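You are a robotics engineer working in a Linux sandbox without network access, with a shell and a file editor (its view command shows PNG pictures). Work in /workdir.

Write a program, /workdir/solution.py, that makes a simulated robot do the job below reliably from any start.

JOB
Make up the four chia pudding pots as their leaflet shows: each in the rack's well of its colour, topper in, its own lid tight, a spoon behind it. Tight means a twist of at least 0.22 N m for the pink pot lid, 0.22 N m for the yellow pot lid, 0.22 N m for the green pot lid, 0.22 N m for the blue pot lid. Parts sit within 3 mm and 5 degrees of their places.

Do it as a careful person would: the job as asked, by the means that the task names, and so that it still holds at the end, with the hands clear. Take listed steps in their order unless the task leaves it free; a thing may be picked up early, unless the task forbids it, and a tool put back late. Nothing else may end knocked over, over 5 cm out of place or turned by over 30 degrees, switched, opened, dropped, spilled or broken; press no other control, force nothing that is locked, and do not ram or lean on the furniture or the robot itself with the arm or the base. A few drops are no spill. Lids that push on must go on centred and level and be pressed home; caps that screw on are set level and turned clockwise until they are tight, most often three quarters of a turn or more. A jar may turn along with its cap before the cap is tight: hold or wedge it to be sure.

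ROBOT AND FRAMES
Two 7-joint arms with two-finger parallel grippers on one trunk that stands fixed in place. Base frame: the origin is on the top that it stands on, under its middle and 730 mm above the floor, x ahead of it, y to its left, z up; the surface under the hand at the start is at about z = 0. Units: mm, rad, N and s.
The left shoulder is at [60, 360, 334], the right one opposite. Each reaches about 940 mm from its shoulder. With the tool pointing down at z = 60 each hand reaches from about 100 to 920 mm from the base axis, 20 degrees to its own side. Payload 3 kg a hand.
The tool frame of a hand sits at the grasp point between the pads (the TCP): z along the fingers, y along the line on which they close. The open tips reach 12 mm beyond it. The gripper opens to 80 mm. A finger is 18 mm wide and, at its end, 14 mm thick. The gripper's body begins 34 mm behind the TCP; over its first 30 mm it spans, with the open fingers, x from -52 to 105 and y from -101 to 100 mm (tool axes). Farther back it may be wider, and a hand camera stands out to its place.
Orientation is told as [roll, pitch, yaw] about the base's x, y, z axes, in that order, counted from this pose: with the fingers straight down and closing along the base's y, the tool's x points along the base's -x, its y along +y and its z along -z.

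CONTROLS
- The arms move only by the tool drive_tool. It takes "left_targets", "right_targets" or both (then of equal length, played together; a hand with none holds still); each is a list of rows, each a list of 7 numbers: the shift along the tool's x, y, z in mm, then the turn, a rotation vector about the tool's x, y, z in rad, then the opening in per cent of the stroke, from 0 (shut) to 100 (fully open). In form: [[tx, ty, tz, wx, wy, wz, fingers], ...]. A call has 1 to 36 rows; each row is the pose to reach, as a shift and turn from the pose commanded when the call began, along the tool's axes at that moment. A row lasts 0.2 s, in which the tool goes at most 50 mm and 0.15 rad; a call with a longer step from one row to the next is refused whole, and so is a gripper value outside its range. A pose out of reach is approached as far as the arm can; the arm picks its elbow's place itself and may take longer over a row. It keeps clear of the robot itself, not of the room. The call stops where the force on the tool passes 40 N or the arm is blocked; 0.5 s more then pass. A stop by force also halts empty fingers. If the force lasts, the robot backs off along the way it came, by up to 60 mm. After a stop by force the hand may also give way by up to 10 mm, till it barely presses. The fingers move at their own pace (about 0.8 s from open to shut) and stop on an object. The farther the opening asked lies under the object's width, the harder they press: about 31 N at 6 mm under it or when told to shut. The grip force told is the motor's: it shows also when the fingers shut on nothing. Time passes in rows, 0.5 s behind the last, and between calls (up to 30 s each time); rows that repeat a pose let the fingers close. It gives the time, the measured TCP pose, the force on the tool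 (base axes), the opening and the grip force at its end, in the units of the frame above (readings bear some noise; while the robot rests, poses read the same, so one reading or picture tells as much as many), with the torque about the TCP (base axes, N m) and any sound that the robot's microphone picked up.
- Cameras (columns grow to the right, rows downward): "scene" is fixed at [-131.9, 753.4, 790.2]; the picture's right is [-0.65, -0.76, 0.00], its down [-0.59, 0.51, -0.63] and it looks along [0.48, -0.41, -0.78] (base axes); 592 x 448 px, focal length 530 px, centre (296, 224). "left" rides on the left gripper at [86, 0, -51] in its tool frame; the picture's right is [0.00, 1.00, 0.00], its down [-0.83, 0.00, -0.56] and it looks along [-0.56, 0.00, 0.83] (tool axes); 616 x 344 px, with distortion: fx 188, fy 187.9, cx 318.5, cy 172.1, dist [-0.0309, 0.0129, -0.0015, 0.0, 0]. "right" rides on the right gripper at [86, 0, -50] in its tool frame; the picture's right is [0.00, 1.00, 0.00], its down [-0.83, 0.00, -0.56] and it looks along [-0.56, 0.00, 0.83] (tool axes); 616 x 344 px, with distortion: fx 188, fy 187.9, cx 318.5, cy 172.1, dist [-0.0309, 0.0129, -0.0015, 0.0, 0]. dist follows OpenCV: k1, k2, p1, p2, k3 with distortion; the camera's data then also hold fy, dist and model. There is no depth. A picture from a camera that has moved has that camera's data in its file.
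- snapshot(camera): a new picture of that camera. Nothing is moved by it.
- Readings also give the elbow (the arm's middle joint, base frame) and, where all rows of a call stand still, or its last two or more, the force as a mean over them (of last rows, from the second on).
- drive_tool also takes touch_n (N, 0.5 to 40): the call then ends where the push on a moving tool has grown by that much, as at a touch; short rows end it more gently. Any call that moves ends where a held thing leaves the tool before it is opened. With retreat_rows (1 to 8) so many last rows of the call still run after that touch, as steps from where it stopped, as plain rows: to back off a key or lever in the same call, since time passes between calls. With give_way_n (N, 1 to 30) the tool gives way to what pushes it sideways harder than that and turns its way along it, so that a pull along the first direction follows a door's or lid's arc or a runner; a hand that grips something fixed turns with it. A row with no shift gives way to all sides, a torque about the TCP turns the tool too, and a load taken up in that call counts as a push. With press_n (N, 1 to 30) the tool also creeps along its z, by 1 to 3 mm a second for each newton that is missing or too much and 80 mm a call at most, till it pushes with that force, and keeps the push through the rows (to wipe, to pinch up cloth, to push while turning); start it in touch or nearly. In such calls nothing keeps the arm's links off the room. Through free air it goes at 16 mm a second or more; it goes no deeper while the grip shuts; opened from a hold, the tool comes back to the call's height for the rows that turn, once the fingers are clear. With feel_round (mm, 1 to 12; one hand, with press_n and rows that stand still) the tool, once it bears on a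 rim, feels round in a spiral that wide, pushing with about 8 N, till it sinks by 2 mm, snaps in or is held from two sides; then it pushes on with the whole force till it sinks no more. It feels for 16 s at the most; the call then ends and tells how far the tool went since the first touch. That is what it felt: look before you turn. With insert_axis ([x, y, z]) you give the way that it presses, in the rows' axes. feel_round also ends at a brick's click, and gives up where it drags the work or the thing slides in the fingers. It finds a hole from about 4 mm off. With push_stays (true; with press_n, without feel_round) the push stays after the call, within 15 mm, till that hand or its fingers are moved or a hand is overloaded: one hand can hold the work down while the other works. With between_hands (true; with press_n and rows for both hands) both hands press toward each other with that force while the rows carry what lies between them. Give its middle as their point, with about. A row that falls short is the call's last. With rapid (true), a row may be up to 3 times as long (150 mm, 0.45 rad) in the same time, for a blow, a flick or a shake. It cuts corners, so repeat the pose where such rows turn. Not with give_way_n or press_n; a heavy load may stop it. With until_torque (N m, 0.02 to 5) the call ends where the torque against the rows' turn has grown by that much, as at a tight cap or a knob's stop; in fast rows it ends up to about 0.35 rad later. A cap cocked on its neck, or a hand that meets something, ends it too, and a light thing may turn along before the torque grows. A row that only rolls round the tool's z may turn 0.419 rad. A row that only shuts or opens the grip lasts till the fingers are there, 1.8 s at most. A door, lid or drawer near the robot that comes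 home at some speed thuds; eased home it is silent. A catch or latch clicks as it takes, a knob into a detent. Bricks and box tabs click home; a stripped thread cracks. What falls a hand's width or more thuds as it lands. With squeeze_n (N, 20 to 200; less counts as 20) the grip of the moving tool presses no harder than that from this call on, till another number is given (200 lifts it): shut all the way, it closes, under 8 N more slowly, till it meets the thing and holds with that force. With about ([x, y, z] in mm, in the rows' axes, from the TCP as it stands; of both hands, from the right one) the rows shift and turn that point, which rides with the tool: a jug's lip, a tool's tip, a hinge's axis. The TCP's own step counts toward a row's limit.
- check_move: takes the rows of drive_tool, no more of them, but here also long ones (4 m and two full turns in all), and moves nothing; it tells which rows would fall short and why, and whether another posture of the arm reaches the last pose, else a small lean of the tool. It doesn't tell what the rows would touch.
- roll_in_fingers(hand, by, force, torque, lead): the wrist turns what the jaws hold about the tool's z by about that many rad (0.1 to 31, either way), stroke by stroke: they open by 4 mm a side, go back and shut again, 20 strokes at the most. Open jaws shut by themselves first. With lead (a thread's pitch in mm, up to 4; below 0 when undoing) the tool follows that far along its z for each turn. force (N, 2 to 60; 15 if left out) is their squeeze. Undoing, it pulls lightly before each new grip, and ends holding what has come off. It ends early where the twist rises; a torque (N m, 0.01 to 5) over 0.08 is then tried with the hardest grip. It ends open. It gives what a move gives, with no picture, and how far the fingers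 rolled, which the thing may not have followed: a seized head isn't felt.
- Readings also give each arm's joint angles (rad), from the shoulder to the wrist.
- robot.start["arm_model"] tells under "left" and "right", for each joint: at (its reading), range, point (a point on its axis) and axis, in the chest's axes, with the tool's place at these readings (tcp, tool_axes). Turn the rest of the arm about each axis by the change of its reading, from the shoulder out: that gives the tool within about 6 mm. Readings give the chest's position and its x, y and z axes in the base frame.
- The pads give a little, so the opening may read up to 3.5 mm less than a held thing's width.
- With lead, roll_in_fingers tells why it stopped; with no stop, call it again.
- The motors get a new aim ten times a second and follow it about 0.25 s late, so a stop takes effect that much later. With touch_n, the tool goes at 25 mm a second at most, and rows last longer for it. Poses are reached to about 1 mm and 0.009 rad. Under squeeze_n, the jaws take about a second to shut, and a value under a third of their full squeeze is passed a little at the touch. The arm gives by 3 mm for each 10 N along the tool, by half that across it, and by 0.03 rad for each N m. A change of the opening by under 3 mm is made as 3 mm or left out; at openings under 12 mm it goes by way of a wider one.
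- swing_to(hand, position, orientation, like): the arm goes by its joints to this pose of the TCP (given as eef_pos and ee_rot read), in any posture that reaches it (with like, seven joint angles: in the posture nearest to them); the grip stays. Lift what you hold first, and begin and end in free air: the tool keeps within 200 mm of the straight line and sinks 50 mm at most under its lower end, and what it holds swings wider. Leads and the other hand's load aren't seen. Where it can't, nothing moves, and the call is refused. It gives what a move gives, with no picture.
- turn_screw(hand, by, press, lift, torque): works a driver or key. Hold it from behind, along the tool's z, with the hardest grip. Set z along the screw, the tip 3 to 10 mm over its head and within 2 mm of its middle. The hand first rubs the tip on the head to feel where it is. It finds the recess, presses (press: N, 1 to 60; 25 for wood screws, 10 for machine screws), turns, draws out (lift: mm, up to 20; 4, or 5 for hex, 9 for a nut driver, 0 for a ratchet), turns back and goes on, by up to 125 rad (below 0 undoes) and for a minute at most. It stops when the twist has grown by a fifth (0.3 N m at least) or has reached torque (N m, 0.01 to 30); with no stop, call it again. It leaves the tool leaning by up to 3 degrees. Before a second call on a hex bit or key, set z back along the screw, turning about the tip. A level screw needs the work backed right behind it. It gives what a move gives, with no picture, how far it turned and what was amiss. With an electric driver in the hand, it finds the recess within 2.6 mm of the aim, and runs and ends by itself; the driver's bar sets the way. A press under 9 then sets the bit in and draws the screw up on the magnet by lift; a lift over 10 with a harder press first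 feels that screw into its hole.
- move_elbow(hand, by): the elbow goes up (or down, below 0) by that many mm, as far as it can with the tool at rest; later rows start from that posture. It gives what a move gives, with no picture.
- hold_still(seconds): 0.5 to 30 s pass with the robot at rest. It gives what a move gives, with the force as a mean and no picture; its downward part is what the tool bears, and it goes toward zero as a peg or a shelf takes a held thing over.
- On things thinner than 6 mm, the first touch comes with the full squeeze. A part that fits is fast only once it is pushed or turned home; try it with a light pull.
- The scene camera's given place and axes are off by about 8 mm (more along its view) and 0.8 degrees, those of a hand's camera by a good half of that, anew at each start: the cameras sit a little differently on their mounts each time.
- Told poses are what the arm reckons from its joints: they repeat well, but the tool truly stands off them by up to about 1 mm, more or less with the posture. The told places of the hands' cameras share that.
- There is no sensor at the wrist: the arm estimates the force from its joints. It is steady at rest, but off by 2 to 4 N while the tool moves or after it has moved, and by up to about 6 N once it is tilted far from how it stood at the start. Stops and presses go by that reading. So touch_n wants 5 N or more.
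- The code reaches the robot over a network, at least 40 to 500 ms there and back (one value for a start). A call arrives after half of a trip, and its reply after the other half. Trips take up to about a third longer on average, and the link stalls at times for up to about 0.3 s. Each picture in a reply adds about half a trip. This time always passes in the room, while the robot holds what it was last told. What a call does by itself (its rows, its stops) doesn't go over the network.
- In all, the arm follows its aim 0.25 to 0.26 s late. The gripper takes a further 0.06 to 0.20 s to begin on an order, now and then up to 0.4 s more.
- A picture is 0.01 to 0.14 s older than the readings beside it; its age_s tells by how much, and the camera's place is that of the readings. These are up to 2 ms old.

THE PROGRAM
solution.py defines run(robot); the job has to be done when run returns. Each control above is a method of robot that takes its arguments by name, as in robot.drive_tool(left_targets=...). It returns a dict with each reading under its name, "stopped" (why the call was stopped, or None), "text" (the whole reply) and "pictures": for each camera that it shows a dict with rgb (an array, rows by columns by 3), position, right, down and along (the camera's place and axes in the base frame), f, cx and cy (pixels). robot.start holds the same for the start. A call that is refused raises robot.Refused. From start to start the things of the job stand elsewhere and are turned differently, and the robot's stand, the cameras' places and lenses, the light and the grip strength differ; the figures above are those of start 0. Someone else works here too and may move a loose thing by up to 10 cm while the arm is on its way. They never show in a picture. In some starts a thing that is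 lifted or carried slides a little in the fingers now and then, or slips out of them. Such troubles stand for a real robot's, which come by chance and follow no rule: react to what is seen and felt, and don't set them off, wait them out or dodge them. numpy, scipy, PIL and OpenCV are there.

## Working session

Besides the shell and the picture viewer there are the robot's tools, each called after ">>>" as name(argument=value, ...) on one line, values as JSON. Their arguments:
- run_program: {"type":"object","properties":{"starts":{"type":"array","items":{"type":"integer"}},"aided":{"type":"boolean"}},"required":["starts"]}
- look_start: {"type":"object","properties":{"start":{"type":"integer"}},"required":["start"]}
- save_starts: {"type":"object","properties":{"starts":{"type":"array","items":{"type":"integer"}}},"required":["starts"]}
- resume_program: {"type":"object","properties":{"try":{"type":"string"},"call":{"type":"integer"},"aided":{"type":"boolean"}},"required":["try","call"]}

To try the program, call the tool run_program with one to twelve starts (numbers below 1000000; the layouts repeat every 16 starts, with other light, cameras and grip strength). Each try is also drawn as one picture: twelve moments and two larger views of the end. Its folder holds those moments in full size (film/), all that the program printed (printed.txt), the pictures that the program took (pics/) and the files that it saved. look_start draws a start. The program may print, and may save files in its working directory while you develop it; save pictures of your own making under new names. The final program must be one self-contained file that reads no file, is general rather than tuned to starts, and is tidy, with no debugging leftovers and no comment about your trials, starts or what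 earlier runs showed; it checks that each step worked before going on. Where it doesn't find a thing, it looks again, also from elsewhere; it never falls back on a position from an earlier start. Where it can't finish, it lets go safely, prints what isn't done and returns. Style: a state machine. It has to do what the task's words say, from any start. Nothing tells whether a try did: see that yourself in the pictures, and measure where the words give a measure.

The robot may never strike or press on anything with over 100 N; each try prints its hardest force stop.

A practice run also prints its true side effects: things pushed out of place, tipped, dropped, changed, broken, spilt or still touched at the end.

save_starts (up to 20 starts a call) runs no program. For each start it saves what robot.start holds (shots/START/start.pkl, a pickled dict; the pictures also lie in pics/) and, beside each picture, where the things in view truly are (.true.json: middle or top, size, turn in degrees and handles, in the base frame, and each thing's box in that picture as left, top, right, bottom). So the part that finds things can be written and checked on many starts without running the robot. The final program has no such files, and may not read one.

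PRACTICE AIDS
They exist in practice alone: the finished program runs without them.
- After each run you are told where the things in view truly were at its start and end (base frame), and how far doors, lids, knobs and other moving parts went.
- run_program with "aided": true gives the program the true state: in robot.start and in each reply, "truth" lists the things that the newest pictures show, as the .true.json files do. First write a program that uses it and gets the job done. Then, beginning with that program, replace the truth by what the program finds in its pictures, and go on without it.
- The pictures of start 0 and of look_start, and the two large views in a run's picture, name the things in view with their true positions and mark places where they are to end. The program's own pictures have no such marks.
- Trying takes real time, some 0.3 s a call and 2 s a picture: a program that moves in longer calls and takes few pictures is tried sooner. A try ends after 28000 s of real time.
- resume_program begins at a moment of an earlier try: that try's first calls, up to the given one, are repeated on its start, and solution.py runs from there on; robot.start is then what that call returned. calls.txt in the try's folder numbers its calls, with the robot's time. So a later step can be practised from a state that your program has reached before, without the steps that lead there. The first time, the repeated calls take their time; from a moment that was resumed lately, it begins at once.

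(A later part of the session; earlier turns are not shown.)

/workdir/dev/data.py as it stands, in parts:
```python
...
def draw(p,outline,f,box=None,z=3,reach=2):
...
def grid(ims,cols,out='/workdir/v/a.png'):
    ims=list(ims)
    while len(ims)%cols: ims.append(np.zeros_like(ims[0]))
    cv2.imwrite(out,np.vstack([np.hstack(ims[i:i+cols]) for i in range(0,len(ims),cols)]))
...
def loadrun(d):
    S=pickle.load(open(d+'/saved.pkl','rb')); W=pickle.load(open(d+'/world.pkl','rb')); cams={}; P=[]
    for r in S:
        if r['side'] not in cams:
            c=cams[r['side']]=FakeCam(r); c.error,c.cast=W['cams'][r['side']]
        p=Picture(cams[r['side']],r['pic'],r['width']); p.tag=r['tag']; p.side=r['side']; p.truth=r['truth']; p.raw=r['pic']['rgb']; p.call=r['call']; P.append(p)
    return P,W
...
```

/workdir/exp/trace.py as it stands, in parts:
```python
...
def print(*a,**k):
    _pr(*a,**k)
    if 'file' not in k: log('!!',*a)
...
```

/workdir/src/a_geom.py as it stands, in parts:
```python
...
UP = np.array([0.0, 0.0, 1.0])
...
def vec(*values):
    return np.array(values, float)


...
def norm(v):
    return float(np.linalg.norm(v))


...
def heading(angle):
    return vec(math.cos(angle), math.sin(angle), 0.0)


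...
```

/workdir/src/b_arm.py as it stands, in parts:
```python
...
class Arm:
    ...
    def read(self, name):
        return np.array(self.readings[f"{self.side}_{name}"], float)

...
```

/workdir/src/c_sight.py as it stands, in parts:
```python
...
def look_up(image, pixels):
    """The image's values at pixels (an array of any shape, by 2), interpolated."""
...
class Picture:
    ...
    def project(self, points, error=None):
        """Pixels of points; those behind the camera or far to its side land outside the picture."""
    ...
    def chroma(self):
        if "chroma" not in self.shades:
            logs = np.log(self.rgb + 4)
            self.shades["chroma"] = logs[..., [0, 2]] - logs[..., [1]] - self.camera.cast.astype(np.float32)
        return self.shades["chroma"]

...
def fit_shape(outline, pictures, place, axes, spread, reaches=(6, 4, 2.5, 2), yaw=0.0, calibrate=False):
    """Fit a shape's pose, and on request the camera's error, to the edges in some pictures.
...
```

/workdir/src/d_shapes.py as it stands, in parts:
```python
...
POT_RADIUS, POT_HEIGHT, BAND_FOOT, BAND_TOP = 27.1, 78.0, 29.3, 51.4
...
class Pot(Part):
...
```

```bash
cd /workdir && sed -n 330,610p src/f_job.py; cat exp/trace.py; cat lg.sh tr.sh res.sh; cat dev/ed.py
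```

```text
            if not found:
                raise Trouble(f"the hand cannot bring the {load.part.name} to its place")
            (yaw, way), lean = found, load.lean
            arm.travel(way)
            self.check_load()
            picture = arm.camera.snap()
            self.measure_load(picture)
            foot = self.measure_seat(picture, seat)
            if foot is None:
                if not self.find(rack, [picture], rack.place, vec(120, 120), 0.25):
                    raise Trouble("the rack is not where it was")
            elif norm((load.tool_pose(foot, yaw)[0] - arm.place)[:2]) < 8 and abs(load.lean - lean) < rad(4):
                return foot, yaw
        raise Trouble(f"the {load.part.name} does not keep still in the fingers")

    def short_of(self, foot):
        arm = self.grip.arm
        return (arm.place + arm.axes @ self.load.place - foot)[2]

    def lower_round_part(self, foot, yaw):
        arm, part = self.grip.arm, self.load.part
        point, axes = self.load.tool_pose(foot, yaw)
        arm.settle_at(point + (part.entry - part.seat + 6) * UP, axes)
        if not arm.feel_to(point - 4 * UP, axes):
            arm.feel_to(point - 12 * UP, axes)
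        for _ in range(3):
            self.check_load()
            if self.short_of(foot) < part.tolerance:
                return True
            arm.stay(2, feel_round=3, **arm.pressing(LIGHT_PUSH))
            arm.ease_off()
        return self.short_of(foot) < part.tolerance

    def lower_spoon(self, foot, yaw):
        """Peck for the hole, each time where it most likely is after the misses so far."""
        arm, load, depth = self.grip.arm, self.load, Spoon.entry - Spoon.seat
        offsets = np.array(list(product(np.arange(-6, 6.1, 0.3), np.arange(-4.5, 4.6, 0.3), [0])))
        places, chance = foot + offsets @ rot_z(yaw).T, np.exp(-0.5 * (offsets ** 2) @ vec(0.25, 0.45, 0))
        for _ in range(MOST_PECKS):
            point, axes = load.tool_pose(places[chance.argmax()], yaw)
            arm.settle_at(point + (depth + 4) * UP, axes)
            if arm.feel_to(point, axes, 5) and self.short_of(foot) < depth - 3:
                arm.feel_to(at_height(arm.place, point[2]), arm.axes, 9)
            self.check_load()
            if self.short_of(foot) < Spoon.tolerance:
                return True
            missed = arm.place + arm.axes @ load.place
            chance *= 1 - 0.8 * np.exp(-((places - missed)[:, :2] ** 2).sum(1) / PECK_AREA)
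            arm.move_to(arm.place + 4 * UP)
        return False

    def insert(self):
        arm, part = self.grip.arm, self.load.part
        lower = self.lower_spoon if isinstance(part, Spoon) else self.lower_round_part
        for _ in range(3):
            if lower(*self.aim()):
                break
            arm.move_to(arm.place + ABOVE * UP)
        else:
            raise Trouble(f"the {part.name} does not go in")
        self.put_in_rack(part, arm.axes @ self.load.axes)
        self.let_go()
        if not self.seen_in_place([arm.camera.snap()], part):
            return State.CHECK
        self.step.done = True
        return State.CHOOSE

    def put_in_rack(self, part, axes):
        rack = self.room.rack
        part.place, part.axes = rack.point(rack.seat(part, self.step.colour)), np.eye(3)
        if isinstance(part, Spoon):
            part.stand(at_height(part.place, Pot.seat), axes)
            if part in self.room.comb.spoons:
                self.room.comb.spoons.remove(part)
        rack.contents[self.step.colour].append(part)

    def let_go(self):
        arm, part = self.grip.arm, self.load.part
        self.load = None
        arm.set_opening(part.width + (27 if isinstance(part, Spoon) else 12))
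        away = arm.place - 45 * arm.axes[:, 2] if isinstance(part, Spoon) else arm.place + 20 * UP
        arm.move([(away, arm.axes), (away + 35 * UP, arm.axes)])

    def look_at(self, pictures, part):
        """How a part in the rack sits, or None if it is not there."""
        fits = [fit_shape(part.outline, pictures, part.place + up * UP, part.axes, part.leeway, (8, 5, 3, 2))
                for up in part.rests]
        fit = max(fits, key=lambda f: f.support - 0.005 * norm(f.place - part.place))
        return fit if fit.holds(0.3) and part.matches(pictures, fit.place) else None

    def seen_in_place(self, pictures, part):
        fit = self.look_at(pictures, part)
        return fit is not None and norm(fit.place - part.place) < 5 and fit.tilt < rad(5)

    # -- Turning a part in its place ------------------------------------------------------------

    def hover_for(self, sweeps, tips, opening):
        """Bring a hand over some fingertips' place, for the first of some sweeps that it can make."""
        for sweep in sweeps[:20]:
            arm, turning = sweep.arm, sweep.poses(tips)
            self.make_way_for(arm)
            arm.opening = opening
            way = self.room.way_to(arm, sweep.point(tips) + ABOVE * UP, sweep.first, sweep.lean,
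                                   after=turning + sweep.poses(tips + 2 * ABOVE * UP)[-1:])
            if way:
                arm.travel(way)
                return sweep
        raise Trouble("no hand can turn it")

    def come_down(self, sweep, tips, part):
        arm, (point, axes) = sweep.arm, sweep.poses(tips)[0]
        arm.settle_at(point + 28 * UP, axes)
        if arm.feel_to(point, axes) and arm.place[2] > point[2] + 2:
            raise Trouble(f"the fingers met something beside the {part.name}")

    def screw(self, sweep, lid, angle, push, **options):
        """One stroke: grip a lid, push on it, turn it and let go. Gives the reason of an early stop."""
        arm = sweep.arm
        behind = (sweep.first - yaw_and_lean(arm.axes)[0] + 0.2) % math.tau - 0.2
        if behind > 0.05:
            arm.move(replace(sweep, first=sweep.first - behind, last=sweep.first).poses(lid.place + Lid.tips * UP))
        arm.close_on(Lid.width, lid.name)
        for part_push in np.linspace(LIGHT_PUSH, push, round(push / LIGHT_PUSH)):
            arm.stay(3, **arm.pressing(float(part_push)))
        stopped = arm.spin(-angle, **arm.pressing(push), **options)
        lid.place[2] = max(lid.place[2] - THREAD_DEPTH * angle / THREAD_TURN, Lid.seat - THREAD_DEPTH)
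        arm.ease_off()
        arm.set_opening(LID_OPENING)
        return stopped

    def tighten(self):
        """Run a lid down its thread, then twist it under a firm push, which keeps the pot from turning along."""
        room, inside = self.room, self.room.rack.contents[self.step.colour]
        lid = inside[-1]
        sweeps = sweeps_for(room, self.arms.values(), lid.place + (Lid.tips - 2) * UP, LID_OPENING, inside, LEANS[:5])
        sweeps.sort(key=lambda s: 0.1 * s.cost + 4 * s.lean + 0.5 * (s.arm in self.parked) - min(s.span, math.pi))
        sweep = self.hover_for(sweeps, lid.place + Lid.tips * UP, LID_OPENING)
        arm = sweep.arm
        fit = self.look_at([arm.camera.snap()], lid)
        if fit is None:
            raise Trouble(f"the {lid.name} is not on its pot")
        lid.place = at_height(fit.place, lid.place[2])
        self.come_down(sweep, lid.place + Lid.tips * UP, lid)
        strokes = math.ceil(RUN_DOWN / min(sweep.span, LONGEST_STROKE))
        for _ in range(strokes):
            self.screw(sweep, lid, RUN_DOWN / strokes, min(self.step.tries, 2) * LIGHT_PUSH)
        short = min(sweep.span, FIRM_STROKE)
        self.screw(sweep, lid, short, FIRM_PUSH)
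        tight = any("torque" in str(self.screw(sweep, lid, short, FIRM_PUSH, until_torque=TIGHT_TWIST)) for _ in range(4))
        arm.move_to(arm.place + ABOVE * UP)
        fit = self.look_at([arm.camera.snap()], lid)
        if not tight or fit is None or fit.place[2] > Lid.seat - THREAD_DEPTH / 2:
            raise Trouble(f"the {lid.name} has not come down tight")
        self.step.done = True
        return State.CHOOSE

    def turn(self):
        """Take a standing spoon by the faces of its bowl, push it home and turn its hollow toward the pot."""
        room, rack, colour = self.room, self.room.rack, self.step.colour
        spoon = rack.contents[colour][-1]
        for _ in range(3):
            tips, turns = spoon.point(BOWL_TIPS * UP), []
            for free in sweeps_for(room, self.arms.values(), tips, BOWL_OPENING, rack.contents[colour], [0.0]):
                firsts = spoon.yaw + math.pi * (np.arange(-4, 4) + 0.5)
                for first in firsts[(firsts <= free.first) & (firsts >= free.last)]:
                    for wanted in (rack.yaw - spoon.yaw) % math.tau - vec(0, math.tau):
                        last = np.clip(first + wanted, free.last, free.first)
                        cost = 0.1 * free.cost + 10 * abs(first + wanted - last) + abs(wanted) + (free.arm in self.parked)
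                        turns.append(replace(free, cost=cost, first=first, last=last))
            sweep = self.hover_for(sorted(turns, key=lambda s: s.cost), tips, BOWL_OPENING)
            arm = sweep.arm
            hole = self.measure_seat(arm.camera.snap(), rack.hole(colour))
            if hole is None:
                raise Trouble("the rack is not where it was")
            self.come_down(sweep, spoon.point(BOWL_TIPS * UP), spoon)
            arm.close_on(BOWL_THICKNESS, spoon.name)
            turning = sweep.poses(at_height(hole, Pot.seat + BOWL_TIPS))
            if arm.place[2] > turning[0][0][2] + 3:
                arm.move_to(at_height(hole, arm.place[2]))
                arm.feel_to(*turning[0])
            arm.move([(at_height(point, arm.place[2]), axes) for point, axes in turning])
            spoon.stand(rack.point(at_height(rack.hole(colour), Pot.seat)), rot_z(sweep.last - sweep.first) @ spoon.axes)
            arm.set_opening(BOWL_OPENING)
            arm.move_to(arm.place + ABOVE * UP)
            if abs(wrap(rack.yaw - spoon.yaw)) < rad(2):
                self.step.done = True
                return State.CHOOSE
        raise Trouble("the spoon could not be turned far enough")

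    # -- Checking, making good, and the end -----------------------------------------------------

    def step_for(self, colour, shape, state):
        return next(s for s in self.steps if (s.colour, s.shape, s.state) == (colour, shape, state))

    def audit(self, colour):
        """Look at the uppermost part in a well and at its spoon, and open the steps that do not hold."""
        rack = self.room.rack
        inside = rack.contents[colour]
        pictures = self.views_of(rack.point((rack.well(colour) + rack.hole(colour)) / 2))
        self.confirm(rack, pictures)
        for part in inside[-2 if len(inside) == 4 else -1:]:
            fit, steps = self.look_at(pictures, part), [s for s in self.steps if (s.colour, s.shape) == (colour, type(part))]
            if fit is None or (not isinstance(part, Spoon) and not self.seen_in_place(pictures, part)):
                inside.remove(part)
                for step in steps:
                    step.done = False
                continue
            steps[0].done = True
            if isinstance(part, Lid) and fit.place[2] > Lid.seat - THREAD_DEPTH / 2:
                steps[1].done = False
            if isinstance(part, Spoon) and (fit.place[2] > Pot.seat + 4 or fit.tilt > rad(5)):
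                part.take(fit)
                steps[1].done = False

    def check(self):
        """See whether the step's part is in its place after all, or no longer is."""
        step, rack = self.step, self.room.rack
        if self.carried is not None and self.carried not in rack.inside():
            self.put_in_rack(self.carried, self.worker.axes)
        if any(isinstance(part, step.shape) for part in rack.contents[step.colour]):
            self.audit(step.colour)
        return State.CHOOSE if self.step_for(step.colour, step.shape, State.FETCH).done else State.SURVEY

    def inspect(self):
        """Look at all four pots once more."""
        self.inspections += 1
        before = len(self.room.rack.inside())
        for colour in sorted(COLOURS, key=lambda c: norm(self.room.rack.point(self.room.rack.well(c)) - self.worker.place)):
            if self.room.rack.contents[colour]:
                self.audit(colour)
        if not self.upcoming():
            return State.FINISH
        return State.SURVEY if len(self.room.rack.inside()) < before else State.CHOOSE

    def put_back(self):
        """Take the load back to where it came from."""
        grip, load = self.grip, self.load
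        hover, over, around = grip.places()
        lean = grip.lean if isinstance(load.part, Spoon) else load.lean
        self.travel(grip.arm, hover, grip.yaw, lean)
        grip.arm.move_to(over)
        grip.arm.feel_to(around - 5 * UP, attitude(grip.yaw, lean))
        self.let_go()
        self.carried = None

    def release(self):
        """Get the working hand empty and clear."""
        arm = self.worker
        arm.ease_off()
        if self.holding():
            self.put_back()
        else:
            self.load = None
            arm.set_opening(min(arm.width + 12, FULL_OPENING) if arm.opening == 0 else arm.opening)
            arm.move_to(arm.within_reach(arm.place + ABOVE * UP, arm.axes))
        return State.CHECK

    def set_down(self):
        """Lower a load that cannot be taken back onto what is under it."""
        if self.holding():
            self.worker.feel_to(at_height(self.worker.place, 0), self.worker.axes)
            self.let_go()
        self.load = None
        return State.SURVEY

    def finish(self):
        left = [step.text for step in self.steps if not step.done]
        print("Not done: " + "; ".join(left) if left else "All four pots are made up.")
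        side = self.worker.side if self.worker else "left"
        self.view_from(*min((view for view in SURVEY_VIEWS if view[0] == side),
                            key=lambda view: abs(view[2] - self.room.rack.place[1])))
        return State.END


def run(robot):
    Job(robot).run()

# ---- development only ----
import pickle, time, traceback
np.set_printoptions(precision=1, suppress=True)
SAVED=[]; LOG=open('log.txt','w'); NCALL=[0]; JOB=[None]
def log(*a): print(*a,file=LOG,flush=True)
class Spy:
    def __init__(s,r): s.r=r; s.start=r.start; s.Refused=r.Refused
    def __getattr__(s,n):
        def f(**k):
            NCALL[0]+=1
            out=getattr(s.r,n)(**k)
            if n=='snapshot':
                a=JOB[0].arms[k['camera']]
                SAVED.append(dict(tag=str(JOB[0].step.text if JOB[0].step else 'survey'),side=a.side,pic=out['pictures'][a.side],place=a.place,axes=a.axes,width=a.width,truth=out.get('truth'),error=a.camera.error.copy(),cast=a.camera.cast.copy(),call=NCALL[0]))
                log('#%d pic %d'%(NCALL[0],len(SAVED)-1))
            elif n=='check_move':
                if 'short' in out['text']: log('#%d check'%NCALL[0],out['text'][:250])
            elif n in('move_elbow','swing_to'):
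                log('#%d %s t%.0f'%(NCALL[0],n,out['clock']),out[k['hand']+'_joint angles'],out[k['hand']+'_elbow'],out['stopped'])
            else:
                side='left' if 'left_targets' in k or k.get('hand')=='left' else 'right'; rows=k.get(side+'_targets',[])
                g=lambda x:np.array(out[side+'_'+x],float); ax=Rotation.from_euler('xyz',g('ee_rot')).as_matrix()@FINGERS_DOWN
                o=''.join(' %s=%s'%(x,k[x]) for x in k if 'targets' not in x and x!='insert_axis')
                log('#%d %s%d t%.0f'%(NCALL[0],side[0],len(rows),out['clock']),g('eef_pos'),np.degrees(yaw_and_lean(ax)),'F',g('ft_force'),'Mz %.2f w%.1f'%(g('moment')[2],g('grip_width'))+o,*(['STOP',out['stopped'][:200]] if out['stopped'] else []),*(['SOUND',out[x]] for x in out if 'sound' in x or 'heard' in x))
                if 'feel_round' in k: log('    ',[ (x,out[x]) for x in out if 'feel' in x or 'felt' in x])
            return out
        return f
_pr=print
def print(*a,**k):
    _pr(*a,**k)
    if 'file' not in k: log('!!',*a)
_fit=fit_shape; FITS=[]
def fit_shape(outline,pictures,place,axes,*a,**k):
    f=_fit(outline,pictures,place,axes,*a,**k)
    n=getattr(getattr(outline,'__self__',None),'name','near')
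    if len(pictures)<=2 or f.support>.35: log('   fit',n,f.place,'d',f.place-place,'tilt %.1f sup %.2f n %d'%(math.degrees(f.tilt),f.support,f.count))
    if len(pictures)==1: FITS.append((len(SAVED)-1,n,f.place,f.axes,f.support))
    return f
def _wrap(cls,name,show=None):
    old=getattr(cls,name)
    def new(self,*a,**k):
        if not show: log('==',name,self.step.text if self.step else '')
        r=old(self,*a,**k)
        if show: log('  ',name,show(self,r))
        return r
    setattr(cls,name,new)
for n in ('look_round','fetch','insert','tighten','turn','check','release','set_down','inspect','finish'): _wrap(Job,n)
_wrap(Job,'approach',lambda s,g:'%s %s cost %.0f yaw %.0f lean %.0f'%(g.arm.side,g.part.place,g.cost,math.degrees(g.yaw),math.degrees(g.lean)))
_wrap(Job,'measure_load',lambda s,r:'%s lean %.1f'%(s.load.place,math.degrees(s.load.lean)))
_wrap(Job,'hover_for',lambda s,w:'%s lean %.0f %.0f -> %.0f'%(w.arm.side,*np.degrees([w.lean,w.first,w.last])))
_wrap(Job,'look_at',lambda s,f:'None' if f is None else '%s tilt %.1f sup %.2f'%(f.place,math.degrees(f.tilt),f.support))
_wrap(Job,'short_of',lambda s,r:'%.1f'%r)
_wrap(Job,'aim',lambda s,r:'%s'%r[0])
import io,zlib,base64,enum
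STATES={}
class Pk(pickle.Pickler):
    def persistent_id(s,o):
        if isinstance(o,Spy): return 'ROBOT'
        if isinstance(o,State): return 'State.'+o.name
        if isinstance(o,type) and globals().get(o.__name__) is o and o.__module__==Job.__module__: return o.__name__
        if o is JOB[0].refused: return 'REFUSED'
    def reducer_override(s,o):
        if type(o).__module__==Job.__module__ and not isinstance(o,(type,State)): return object.__new__,(type(o),),o.__dict__
        return NotImplemented
def freeze(job):
    for a in job.arms.values(): a.readings={k:v for k,v in a.readings.items() if k not in('pictures','truth','text')}
    c=job.room.clutter; job.room.clutter=np.clip(c,-5,40).round().astype(np.int8)
    b=io.BytesIO(); Pk(b).dump(job); job.room.clutter=c; STATES[NCALL[0]]=base64.b85encode(zlib.compress(b.getvalue())).decode()
_choose=Job.choose
def _ch(self):
    freeze(self); log('STATE',NCALL[0]); return _choose(self)
Job.choose=_ch
def regrid(c):
    if c.shape!=VOXEL_COUNTS: c=np.concatenate([c[:,:1].repeat(10,1),c],1)
    return c.astype(float)
def thaw(blob,spy):
    class Un(pickle.Unpickler):
        def persistent_load(s,i): return spy if i=='ROBOT' else spy.Refused if i=='REFUSED' else eval(i)
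    job=Un(io.BytesIO(zlib.decompress(base64.b85decode(blob)))).load(); job.room.clutter=regrid(job.room.clutter)
    lr=Job.look_round
    def once(self): Job.look_round=lr; return State.CHOOSE
    Job.look_round=once
    return job
def run(robot):
    if 'BLOB' in globals(): NCALL[0]=BLOBCALL; JOB[0]=job=thaw(BLOB,Spy(robot))
    else: JOB[0]=job=Job(Spy(robot))
    try: (globals().get('experiment') or Job.run)(job)
    except Exception: log(traceback.format_exc()); print(traceback.format_exc()[-600:])
    finally:
        pickle.dump(STATES,open('states.pkl','wb')); pickle.dump(SAVED,open('saved.pkl','wb')); pickle.dump(FITS,open('fits.pkl','wb'))
        pickle.dump(dict(rack=(job.room.rack.place,job.room.rack.axes),clutter=job.room.clutter.astype(np.float16),cams={s:(a.camera.error,a.camera.cast) for s,a in job.arms.items()}),open('world.pkl','wb'))
#!/bin/bash
# lg.sh rundir [from-pattern]
d=${1:-$(ls -d /workdir/runs/* | tail -1)}
sed -n "/${2:-^STATE}/,\$p" $d/log.txt | grep -v "check\|fit near\| pic \|move_elbow" | awk '/^#/ && !/touch|press|STOP|SOUND/ {next} {print}' | sed 's/STOP stopped in row \([0-9]*\) ([a-z]* hand): the \([a-z]*\) .*/STOP \2/' | cut -c1-${W:-140}
#!/bin/bash
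# tr.sh rundir [before] : the log lines that lead to each trouble
grep -v "check\|fit near\|move_elbow" $1/log.txt | awk '/^#/ && !/touch|press|STOP|SOUND| pic / {next} {print}' | sed 's/STOP stopped in row \([0-9]*\) ([a-z]* hand): the \([a-z]*\) .*/STOP \2/' | grep -B${2:-7} "^!!" | cut -c1-${W:-135}
#!/bin/bash
# res.sh rundir call [experiment files]
cd /workdir; python3 -c "
import pickle; S=pickle.load(open('$1/states.pkl','rb')); open('exp/blob.py','w').write('BLOBCALL=$2\nBLOB=%r\n'%S[$2])"; shift; shift; ./build.sh exp/trace.py exp/blob.py "$@"
def sub(f,a,b,n=1):
    f={'B':'src/b_arm.py','R':'src/e_room.py','J':'src/f_job.py','S':'src/d_shapes.py','C':'src/c_sight.py','G':'src/a_geom.py','T':'exp/trace.py'}[f]; f='/workdir/'+f
    s=open(f).read(); assert s.count(a)>=1,(f,a); assert n==0 or s.count(a)==1,('many',f,a); open(f,'w').write(s.replace(a,b))
def between(f,a,b,new):
    """replace from the start of a up to (not including) b"""
    f={'B':'src/b_arm.py','R':'src/e_room.py','J':'src/f_job.py','S':'src/d_shapes.py','C':'src/c_sight.py','G':'src/a_geom.py','T':'exp/trace.py'}[f]; f='/workdir/'+f
    s=open(f).read(); assert s.count(a)==1,(f,a,s.count(a)); i=s.index(a); j=s.index(b,i+1) if b else len(s); open(f,'w').write(s[:i]+new+s[j:])
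```

```bash
cd /workdir && ls runs | tail -8 && cat dev/show.py dev/data.py && for s in 1004 1006 1009; do echo == $s; d=$(ls -d runs/*start$s | tail -1); grep -n "approach\|^!!" $d/log.txt | cut -c1-150 | head -40; done
```

```text
034_start1002
034_start1003
035_start1004
035_start1005
035_start1006
035_start1007
035_start1008
035_start1009
# show.py rundir idx[:x,y,z,half] ...   whole pictures, or crops round a point
exec(open('/workdir/dev/data.py').read())
P,W=loadrun(sys.argv[1]); ims=[]
for a in sys.argv[2:]:
    i,_,r=a.partition(':'); p=P[int(i)]
    if r:
        v=list(map(float,r.split(','))); im=crop(p,v[:3],v[3],320)
    else: im=(255*(p.raw[::-1,::-1,::-1]/255.)**.75).astype(np.uint8).copy()
    cv2.putText(im,i,(3,14),0,.5,(0,255,255),1); ims.append(im)
grid(ims,4 if ims[0].shape[1]==320 else 2)
import sys,glob,pickle,importlib,types,os
import numpy as np, cv2
src=''.join(open(f).read() for f in sorted(glob.glob('/workdir/src/*.py')))
exec(compile(src,'sol','exec'))
class FakeCam:
    def __init__(s,rec):
        place,axes=told_pose(rec['pic']); s.seat=rec['axes'].T@(place-rec['place']),rec['axes'].T@axes
        s.error=np.zeros(6); s.cast=np.zeros(2)
def load(d):
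    S=pickle.load(open(d+'/saved.pkl','rb')); cams={}; P=[]
    for r in S:
        c=cams.setdefault(r['side'],FakeCam(r)); p=Picture(c,r['pic'],r['width']); p.tag=r['tag']; p.side=r['side']; p.truth=r['truth']; p.raw=r['pic']['rgb']; P.append(p)
    return cams,P
def alltruth(P):
    T={}
    for p in P:
        for t in p.truth: T[(t['name'],)+tuple(int(round(v/8)) for v in t['centre'][:2])]=t
    out=[]
    for t in T.values():
        if not any(o['name']==t['name'] and np.hypot(*(np.array(o['centre'])-t['centre'])[:2])<8 for o in out): out.append(t)
    return out
def draw(p,outline,f,box=None,z=3,reach=2):
    pts,found,nrm,n=trace(outline,p,f.place,f.axes,p.camera.error,reach)
    E=np.vstack([p.project(f.place+e.points@f.axes.T) for e in outline(f.axes.T@(p.eye-f.place))])
    if box is None:
        c=(E.min(0)+E.max(0))/2; h=(E.max(0)-E.min(0)).max()/2+8; box=(c[0]-h,c[1]-h,2*h,2*h); z=z/(2*h)
    M=np.array([[z,0,-box[0]*z],[0,z,-box[1]*z]],float)
    im=cv2.warpAffine(p.raw[...,::-1].copy(),M,(int(round(box[2]*z)),int(round(box[3]*z))),flags=cv2.INTER_CUBIC)
    im=(255*(im/255.)**.75).astype(np.uint8)
    for A,col in ((E,(0,0,255)),(found,(0,255,255))):
        for q in A: cv2.circle(im,tuple(int(v) for v in np.clip((M@[*q,1])*16,-1e5,1e5)),16,col,-1,cv2.LINE_AA,4)
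    return im[::-1,::-1].copy()
def grid(ims,cols,out='/workdir/v/a.png'):
    ims=list(ims)
    while len(ims)%cols: ims.append(np.zeros_like(ims[0]))
    cv2.imwrite(out,np.vstack([np.hstack(ims[i:i+cols]) for i in range(0,len(ims),cols)]))
def ready(d):
    cams,P=load(d); T=alltruth(P); rack=Rack(); rk=[t for t in T if 'rack' in t['name']][0]
    rack.place=at_height(rk['centre'],0); rack.axes=rot_z(rad(rk['yaw']+90))
    for s in cams:
        ps=[p for p in P if p.side==s]
        f=fit_shape(rack.outline,ps,rack.place,rack.axes,rack.spread,(10,8,6,4,3,2,2),calibrate=True); cams[s].error=f.camera_error
        pts=rack.point(np.array([(x,y,RAIL_TOP) for x in (37,41,45) for y in np.r_[-110:-60:5,-25:26:5,60:110:5]]))
        cams[s].cast=np.median(np.vstack([look_up(p.chroma(),p.project(pts))[look_up(p.clear,p.project(pts))>.9] for p in ps]),0)
    for p in P: p.renew()
    return P,T,rack
def loadrun(d):
    S=pickle.load(open(d+'/saved.pkl','rb')); W=pickle.load(open(d+'/world.pkl','rb')); cams={}; P=[]
    for r in S:
        if r['side'] not in cams:
            c=cams[r['side']]=FakeCam(r); c.error,c.cast=W['cams'][r['side']]
        p=Picture(cams[r['side']],r['pic'],r['width']); p.tag=r['tag']; p.side=r['side']; p.truth=r['truth']; p.raw=r['pic']['rgb']; p.call=r['call']; P.append(p)
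    return P,W
def crop(p,point,half,size=400,gamma=.75):
    c=p.project(np.array(point,float)); z=size/(2*half); M=np.array([[z,0,-(c[0]-half)*z],[0,z,-(c[1]-half)*z]])
    im=cv2.warpAffine(p.raw[...,::-1].copy(),M,(size,size),flags=cv2.INTER_CUBIC)
    return (255*(im/255.)**gamma).astype(np.uint8)[::-1,::-1].copy()
== 1004
70:   approach right [ 379.7 -257.6    0. ] cost 26 yaw 100 lean 48
73:!! pink pot in its well: the pink pot is not where it was
136:   approach right [483.5 250.9   0. ] cost 1 yaw 10 lean 0
171:   approach right [347.3 350.6   0. ] cost 6 yaw 240 lean 8
203:   approach right [ 461.2 -137.1    0. ] cost 0 yaw 30 lean 0
235:   approach right [ 379.8 -257.7    0. ] cost 12 yaw 60 lean 32
238:!! pink pot in its well: the pink pot is not where it was
289:   approach right [ 379.6 -257.9    0. ] cost 12 yaw 60 lean 32
292:!! pink pot in its well: the pink pot is not where it was
354:   approach right [ 379.8 -258.2    0. ] cost 12 yaw 60 lean 32
357:!! pink pot in its well: the pink pot is not where it was
422:   approach right [ 379.7 -257.6    0. ] cost 12 yaw 60 lean 32
425:!! pink pot in its well: the pink pot is not where it was
478:   approach right [ 319.3 -166.1    0. ] cost 4 yaw 90 lean 0
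514:   approach left [330.2 270.8   0. ] cost 6 yaw 300 lean 8
548:   approach left [185.1 194.1   0. ] cost 11 yaw 310 lean 32
583:   approach right [206.  -95.8   0. ] cost 3 yaw 60 lean 8
661:   approach right [ 503.  -257.9    0. ] cost 7 yaw 160 lean 0
743:   approach left [522.7 366.4   0. ] cost 1 yaw 50 lean 0
753:!! blue lid on: the left arm was stopped on its way (stopped in row 10 (left hand): the held thing left the tool; the commanded pose is now the me
810:   approach left [615.  341.8   0. ] cost 24 yaw 50 lean 0
815:!! blue lid on: the fingers met something beside the blue lid
861:   approach left [615.2 341.    0. ] cost 24 yaw 310 lean 0
866:!! blue lid on: the fingers met something beside the blue lid
913:!! blue lid on: the left arm was stopped on its way (stopped in row 28 (left hand): the force on the tool passed its limit at 40 N (the readings a
956:!! blue lid on: the left arm was stopped on its way (stopped in row 28 (left hand): the force on the tool passed its limit at 40 N (the readings a
1001:   approach right [410.5 -19.8  19.5] cost 163 yaw -0 lean 36
1084:   approach right [410.6  28.   19.5] cost 155 yaw 0 lean 36
1218:!! Not done: pink pot in its well; topper in the pink pot; pink lid on; pink lid tight; spoon behind the pink pot; spoon facing the pink pot; blu
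== 1006
66:   approach left [330.5  32.3   0. ] cost 13 yaw 60 lean 32
69:!! pink pot in its well: the pink pot is not where it was
118:   approach left [464.3 570.8   0. ] cost 10 yaw 90 lean 24
150:   approach left [366.6 660.7   0. ] cost 9 yaw 40 lean 24
181:   approach left [457.3 194.2   0. ] cost 6 yaw 0 lean 8
214:   approach left [331.3  31.6   0. ] cost 14 yaw 60 lean 32
217:!! pink pot in its well: the pink pot is not where it was
267:   approach left [331.4  32.3   0. ] cost 13 yaw 60 lean 32
270:!! pink pot in its well: the pink pot is not where it was
320:   approach left [331.5  31.8   0. ] cost 14 yaw 60 lean 32
323:!! pink pot in its well: the pink pot is not where it was
369:   approach left [331.1  31.9   0. ] cost 13 yaw 60 lean 32
372:!! pink pot in its well: the pink pot is not where it was
420:   approach left [332.1 110.7   0. ] cost 11 yaw 60 lean 16
450:   approach left [209.8 571.1   0. ] cost 9 yaw 50 lean 24
482:   approach left [181.4 488.7   0. ] cost 14 yaw 50 lean 40
515:   approach left [138.  176.3   0. ] cost 12 yaw 290 lean 32
598:   approach left [524.5  76.7   0. ] cost 10 yaw 290 lean 24
702:   approach left [485.4 658.3   0. ] cost 6 yaw 40 lean 8
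791:   approach left [399.  282.5  19.5] cost 147 yaw 1 lean 36
878:   approach left [397.2 374.1  19.5] cost 152 yaw 1 lean 36
930:   approach left [396.1 419.   19.5] cost 122 yaw 1 lean 36
1033:!! Not done: pink pot in its well; topper in the pink pot; pink lid on; pink lid tight; spoon behind the pink pot; spoon facing the pink pot
== 1009
69:   approach right [ 390.9 -168.4    0. ] cost 23 yaw 60 lean 40
72:!! pink pot in its well: the pink pot is not where it was
132:   approach left [450.7 325.5   0. ] cost 3 yaw 350 lean 8
163:   approach left [376.9 460.6   0. ] cost 0 yaw 20 lean 0
196:   approach left [479.1 -69.5   0. ] cost 1 yaw 350 lean 0
228:   approach left [ 391.3 -168.6    0. ] cost 13 yaw 60 lean 24
231:!! pink pot in its well: the pink pot is not where it was
293:   approach right [ 391.  -168.6    0. ] cost 13 yaw 60 lean 24
296:!! pink pot in its well: the pink pot is not where it was
356:   approach right [ 391.  -168.1    0. ] cost 13 yaw 60 lean 24
359:!! pink pot in its well: the pink pot is not where it was
415:   approach right [ 391.3 -168.6    0. ] cost 13 yaw 60 lean 24
418:!! pink pot in its well: the pink pot is not where it was
471:   approach left [348.3 -85.    0. ] cost 5 yaw 250 lean 0
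506:   approach right [ 112.7 -143.4    0. ] cost 11 yaw 50 lean 24
541:   approach left [196.6 370.2   0. ] cost 19 yaw 340 lean 48
573:   approach left [ 241.6 -107.6    0. ] cost 8 yaw 40 lean 8
644:   approach left [ 470.8 -174.4    0. ] cost 11 yaw 220 lean 0
723:   approach left [554.  465.6   0. ] cost 1 yaw 50 lean 0
797:   approach left [403.9  44.7  19.5] cost 137 yaw -1 lean 36
864:   approach left [405.   91.6  19.5] cost 133 yaw -1 lean 36
919:   approach left [406.  137.7  19.5] cost 118 yaw -1 lean 36
1058:!! Not done: pink pot in its well; topper in the pink pot; pink lid on; pink lid tight; spoon behind the pink pot; spoon facing the pink pot
```

```bash
cd /workdir && for s in 1004 1006 1009; do echo == $s; d=runs/035_start$s; grep -A3 "approach" $d/log.txt | grep -v "^#.*[lr][0-9]* t\|^--" | head -32 | cut -c1-130; done
```

```text
== 1004
   approach right [ 379.7 -257.6    0. ] cost 26 yaw 100 lean 48
#53 pic 10
   fit pink pot [ 379.8 -256.1    0. ] d [0.2 1.5 0. ] tilt 0.0 sup 0.23 n 14
!! pink pot in its well: the pink pot is not where it was
   approach right [483.5 250.9   0. ] cost 1 yaw 10 lean 0
#92 pic 19
   fit yellow pot [481.8 253.3   0. ] d [-1.7  2.3  0. ] tilt 0.0 sup 0.92 n 55
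   approach right [347.3 350.6   0. ] cost 6 yaw 240 lean 8
#114 pic 22
   fit green pot [345.4 352.2   0. ] d [-2.   1.7  0. ] tilt 0.0 sup 0.91 n 60
   approach right [ 461.2 -137.1    0. ] cost 0 yaw 30 lean 0
#133 pic 25
   fit blue pot [ 460.6 -134.8    0. ] d [-0.6  2.2  0. ] tilt 0.0 sup 0.89 n 55
   approach right [ 379.8 -257.7    0. ] cost 12 yaw 60 lean 32
#152 pic 28
   fit pink pot [ 380.1 -257.8    0. ] d [ 0.4 -0.1  0. ] tilt 0.0 sup 0.07 n 4
!! pink pot in its well: the pink pot is not where it was
   approach right [ 379.6 -257.9    0. ] cost 12 yaw 60 lean 32
#190 pic 37
   fit pink pot [ 380.2 -257.     0. ] d [0.5 0.9 0. ] tilt 0.0 sup 0.17 n 10
!! pink pot in its well: the pink pot is not where it was
   approach right [ 379.8 -258.2    0. ] cost 12 yaw 60 lean 32
#231 pic 46
   fit pink pot [ 379.8 -258.2    0. ] d [0. 0. 0.] tilt 0.0 sup 0.00 n 0
!! pink pot in its well: the pink pot is not where it was
   approach right [ 379.7 -257.6    0. ] cost 12 yaw 60 lean 32
#271 pic 55
   fit pink pot [ 380.1 -256.8    0. ] d [0.4 0.7 0. ] tilt 0.0 sup 0.07 n 4
!! pink pot in its well: the pink pot is not where it was
   approach right [ 319.3 -166.1    0. ] cost 4 yaw 90 lean 0
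#306 pic 62
   fit granola topper [ 317.6 -164.     0. ] d [-1.7  2.   0. ] tilt 0.0 sup 1.00 n 72
== 1006
   approach left [330.5  32.3   0. ] cost 13 yaw 60 lean 32
#54 pic 10
   fit pink pot [330.5  32.3   0. ] d [0. 0. 0.] tilt 0.0 sup 0.00 n 0
!! pink pot in its well: the pink pot is not where it was
   approach left [464.3 570.8   0. ] cost 10 yaw 90 lean 24
#85 pic 17
   fit yellow pot [464.4 570.7   0. ] d [ 0.1 -0.1  0. ] tilt 0.0 sup 0.93 n 56
   approach left [366.6 660.7   0. ] cost 9 yaw 40 lean 24
#104 pic 20
   fit green pot [368.2 660.2   0. ] d [ 1.6 -0.5  0. ] tilt 0.0 sup 0.74 n 46
   approach left [457.3 194.2   0. ] cost 6 yaw 0 lean 8
#122 pic 23
   fit blue pot [457.3 194.5   0. ] d [0.  0.3 0. ] tilt 0.0 sup 0.92 n 59
   approach left [331.3  31.6   0. ] cost 14 yaw 60 lean 32
#142 pic 26
   fit pink pot [331.3  31.6   0. ] d [0. 0. 0.] tilt 0.0 sup 0.00 n 0
!! pink pot in its well: the pink pot is not where it was
   approach left [331.4  32.3   0. ] cost 13 yaw 60 lean 32
#177 pic 33
   fit pink pot [331.3  31.6   0. ] d [-0.1 -0.8  0. ] tilt 0.0 sup 0.13 n 8
!! pink pot in its well: the pink pot is not where it was
   approach left [331.5  31.8   0. ] cost 14 yaw 60 lean 32
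#209 pic 40
   fit pink pot [331.5  31.8   0. ] d [0. 0. 0.] tilt 0.0 sup 0.00 n 0
!! pink pot in its well: the pink pot is not where it was
   approach left [331.1  31.9   0. ] cost 13 yaw 60 lean 32
#241 pic 47
   fit pink pot [331.1  31.9   0. ] d [0. 0. 0.] tilt 0.0 sup 0.00 n 0
!! pink pot in its well: the pink pot is not where it was
   approach left [332.1 110.7   0. ] cost 11 yaw 60 lean 16
#274 pic 54
   fit granola topper [330.8 109.9   0. ] d [-1.3 -0.9  0. ] tilt 0.0 sup 1.00 n 72
== 1009
   approach right [ 390.9 -168.4    0. ] cost 23 yaw 60 lean 40
#52 pic 10
   fit pink pot [ 389.8 -168.     0. ] d [-1.   0.4  0. ] tilt 0.0 sup 0.24 n 15
!! pink pot in its well: the pink pot is not where it was
   approach left [450.7 325.5   0. ] cost 3 yaw 350 lean 8
#91 pic 19
   fit yellow pot [450.2 326.2   0. ] d [-0.5  0.6  0. ] tilt 0.0 sup 0.83 n 55
   approach left [376.9 460.6   0. ] cost 0 yaw 20 lean 0
#109 pic 22
   fit green pot [378.  461.2   0. ] d [1.1 0.7 0. ] tilt 0.0 sup 0.82 n 51
   approach left [479.1 -69.5   0. ] cost 1 yaw 350 lean 0
#129 pic 25
   fit blue pot [479.2 -68.2   0. ] d [0.1 1.3 0. ] tilt 0.0 sup 0.89 n 55
   approach left [ 391.3 -168.6    0. ] cost 13 yaw 60 lean 24
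#148 pic 28
   fit pink pot [ 390.9 -167.8    0. ] d [-0.5  0.8  0. ] tilt 0.0 sup 0.37 n 23
!! pink pot in its well: the pink pot is not where it was
   approach right [ 391.  -168.6    0. ] cost 13 yaw 60 lean 24
#192 pic 37
   fit pink pot [ 389.5 -168.     0. ] d [-1.6  0.6  0. ] tilt 0.0 sup 0.26 n 16
!! pink pot in its well: the pink pot is not where it was
   approach right [ 391.  -168.1    0. ] cost 13 yaw 60 lean 24
#234 pic 46
   fit pink pot [ 389.7 -167.9    0. ] d [-1.3  0.2  0. ] tilt 0.0 sup 0.26 n 16
!! pink pot in its well: the pink pot is not where it was
   approach right [ 391.3 -168.6    0. ] cost 13 yaw 60 lean 24
#276 pic 55
   fit pink pot [ 389.4 -168.1    0. ] d [-1.9  0.5  0. ] tilt 0.0 sup 0.32 n 20
!! pink pot in its well: the pink pot is not where it was
   approach left [348.3 -85.    0. ] cost 5 yaw 250 lean 0
#310 pic 62
   fit granola topper [347.7 -84.5   0. ] d [-0.6  0.5  0. ] tilt 0.0 sup 1.00 n 72
```

```bash
cd /workdir && cat > dev/t_pot.py <<'E'
exec(open('/workdir/dev/data.py').read())
ims=[]
for d,i,k,pl in [('035_start1004',10,'pink',(379.7,-256)),('035_start1004',28,'pink',(379.7,-256)),('035_start1004',19,'yellow',(481.8,253.3)),('035_start1006',10,'pink',(330.5,32.3)),('035_start1006',17,'yellow',(464.3,570.8)),('035_start1006',20,'green',(368.2,660.2)),('035_start1009',10,'pink',(390,-168)),('035_start1009',28,'pink',(390,-168))]:
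    P,W=loadrun('runs/'+d); p=P[i]; pot=Pot('p',k); pot.place=vec(*pl,0)
    f=fit_shape(pot.outline,[p],pot.place,pot.axes,pot.spread,(8,5,3,2))
    e=p.eye-pot.place; print(d,i,'eye rel',e.round(),'away %.0f'%norm(e[:2]),'px',p.project(pot.place+40*UP).round(),f.support,f.count)
    c=p.project(pot.place+45*UP)
    ims.append(draw(p,pot.outline,f,(c[0]-60,c[1]-60,120,120),320/120))
grid(ims,4)
E
python3 dev/t_pot.py
```

```text
035_start1004 10 eye rel [-83.  15. 235.] away 84 px [244. 188.] 0.20967741935483872 13
035_start1004 28 eye rel [-75.  29. 239.] away 80 px [244. 175.] 0.08333333333333333 5
035_start1004 19 eye rel [-83. -17. 210.] away 84 px [321. 147.] 0.9166666666666666 55
035_start1006 10 eye rel [-73.  29. 242.] away 79 px [249. 174.] 0.0 0
035_start1006 17 eye rel [-78. -31. 239.] away 83 px [247. 167.] 0.9333333333333333 56
035_start1006 20 eye rel [-75.  41. 238.] away 85 px [245. 167.] 0.7419354838709677 46
035_start1009 10 eye rel [-70.  53. 230.] away 88 px [234. 180.] 0.27419354838709675 17
035_start1009 28 eye rel [-85.  10. 236.] away 86 px [245. 170.] 0.3387096774193548 21
```

View /workdir/v/a.png

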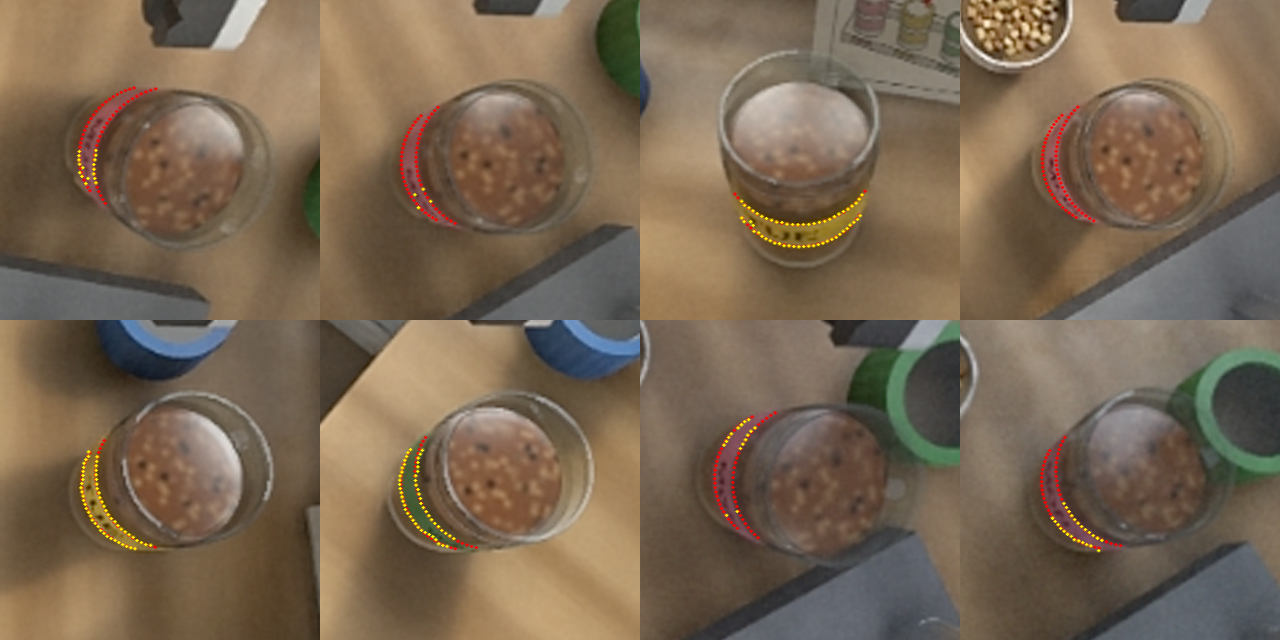

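```bash
cd /workdir && cat > dev/t_pot2.py <<'E'
exec(open('/workdir/dev/data.py').read())
np.set_printoptions(linewidth=200,precision=2,suppress=True)
for d,i,k,pl in [('035_start1004',28,'pink',(379.7,-256)),('035_start1006',10,'pink',(330.5,32.3)),('035_start1009',28,'pink',(390,-168))]:
    P,W=loadrun('runs/'+d); p=P[i]; c=vec(*pl,0); e=p.eye-c; a=math.atan2(e[1],e[0])
    zs=np.arange(15,70,4.)
    pts=np.array([[c+POT_RADIUS*heading(a+da)+z*UP for z in zs] for da in np.linspace(-.7,.7,15)])
    ch=np.median(look_up(p.chroma(),p.project(pts)),0)
    print(d,'\n z',zs,'\n hue',np.degrees(np.arctan2(ch[:,1],ch[:,0])).round(),'\n str',np.hypot(*ch.T),'\n rgb',np.median(look_up(p.rgb,p.project(pts)),0)[6], p.camera.cast)
E
python3 dev/t_pot2.py; grep -h "fit pink pot" runs/03[0-5]*/log.txt | awk '{print $(NF-2), $NF}' | sort -n | awk '{printf "%s/%s ",$1,$2}' | cut -c1-1500
```

```text
035_start1004 
 z [15. 19. 23. 27. 31. 35. 39. 43. 47. 51. 55. 59. 63. 67.] 
 hue [-52. -49. -42. -32. -14.   0.   6.   7.   5.   1. -10. -24. -33. -37.] 
 str [0.4  0.45 0.5  0.5  0.5  0.56 0.63 0.63 0.59 0.55 0.55 0.51 0.49 0.45] 
 rgb [97.36 50.37 48.83] [ 0.03 -0.07]
035_start1006 
 z [15. 19. 23. 27. 31. 35. 39. 43. 47. 51. 55. 59. 63. 67.] 
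 hue [-53. -52. -50. -42. -26. -12.  -0.   4.   5.   3.  -5. -16. -29. -35.] 
 str [0.4  0.44 0.48 0.48 0.48 0.51 0.56 0.63 0.63 0.55 0.52 0.52 0.5  0.48] 
 rgb [109.45  60.89  57.68] [ 0.02 -0.05]
035_start1009 
 z [15. 19. 23. 27. 31. 35. 39. 43. 47. 51. 55. 59. 63. 67.] 
 hue [-50. -47. -44. -33. -16.   0.   7.   9.   9.   8.  -2. -18. -29. -36.] 
 str [0.41 0.43 0.46 0.47 0.48 0.53 0.62 0.67 0.61 0.57 0.52 0.47 0.44 0.41] 
 rgb [73.99 39.54 42.95] [-0.04  0.02]
0.00/0 0.00/0 0.00/0 0.00/0 0.00/0 0.00/0 0.00/0 0.00/0 0.00/0 0.00/0 0.00/0 0.07/4 0.07/4 0.13/8 0.17/10 0.23/14 0.24/15 0.26/16 0.26/16 0.32/20 0.37/23 0.45/25 0.48/244 0.50/21 0.50/23 0.51/88 0.51/88 0.52/22 0.52/24 0.52/90 0.53/272 0.53/90 0.53/90 0.53/91 0.53/92 0.54/129 0.54/93 0.54/94 0.55/123 0.55/32 0.57/128 0.58/333 0.59/307 0.61/300 0.62/311 0.62/349 0.63/312 0.66/345 0.67/378 0.71/40 0.72/111 0.72/112 0.72/43 0.73/430 0.75/116 0.75/380 0.75/42 0.76/115 0.76/118 0.76/44 0.77/30 0.77/30 0.77/43 0.77/51 0.79/31 0.79/49 0.79/62 0.79/62 0.80/45 0.81/63 0.82/32 0.83/48 0.83/65 0.84/52 0.85/53 0.86/124 0.86/124 0.86/50 0.86/55 0.86/67 0.87/34 0.87/34 0.87/34 0.87/52 0.87/54 0.88/129 0.88/129 0.89/55 0.90/52 0.90/52 0.91/50 0.91/60 0.92/36 0.92/57 0.95/37 
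```

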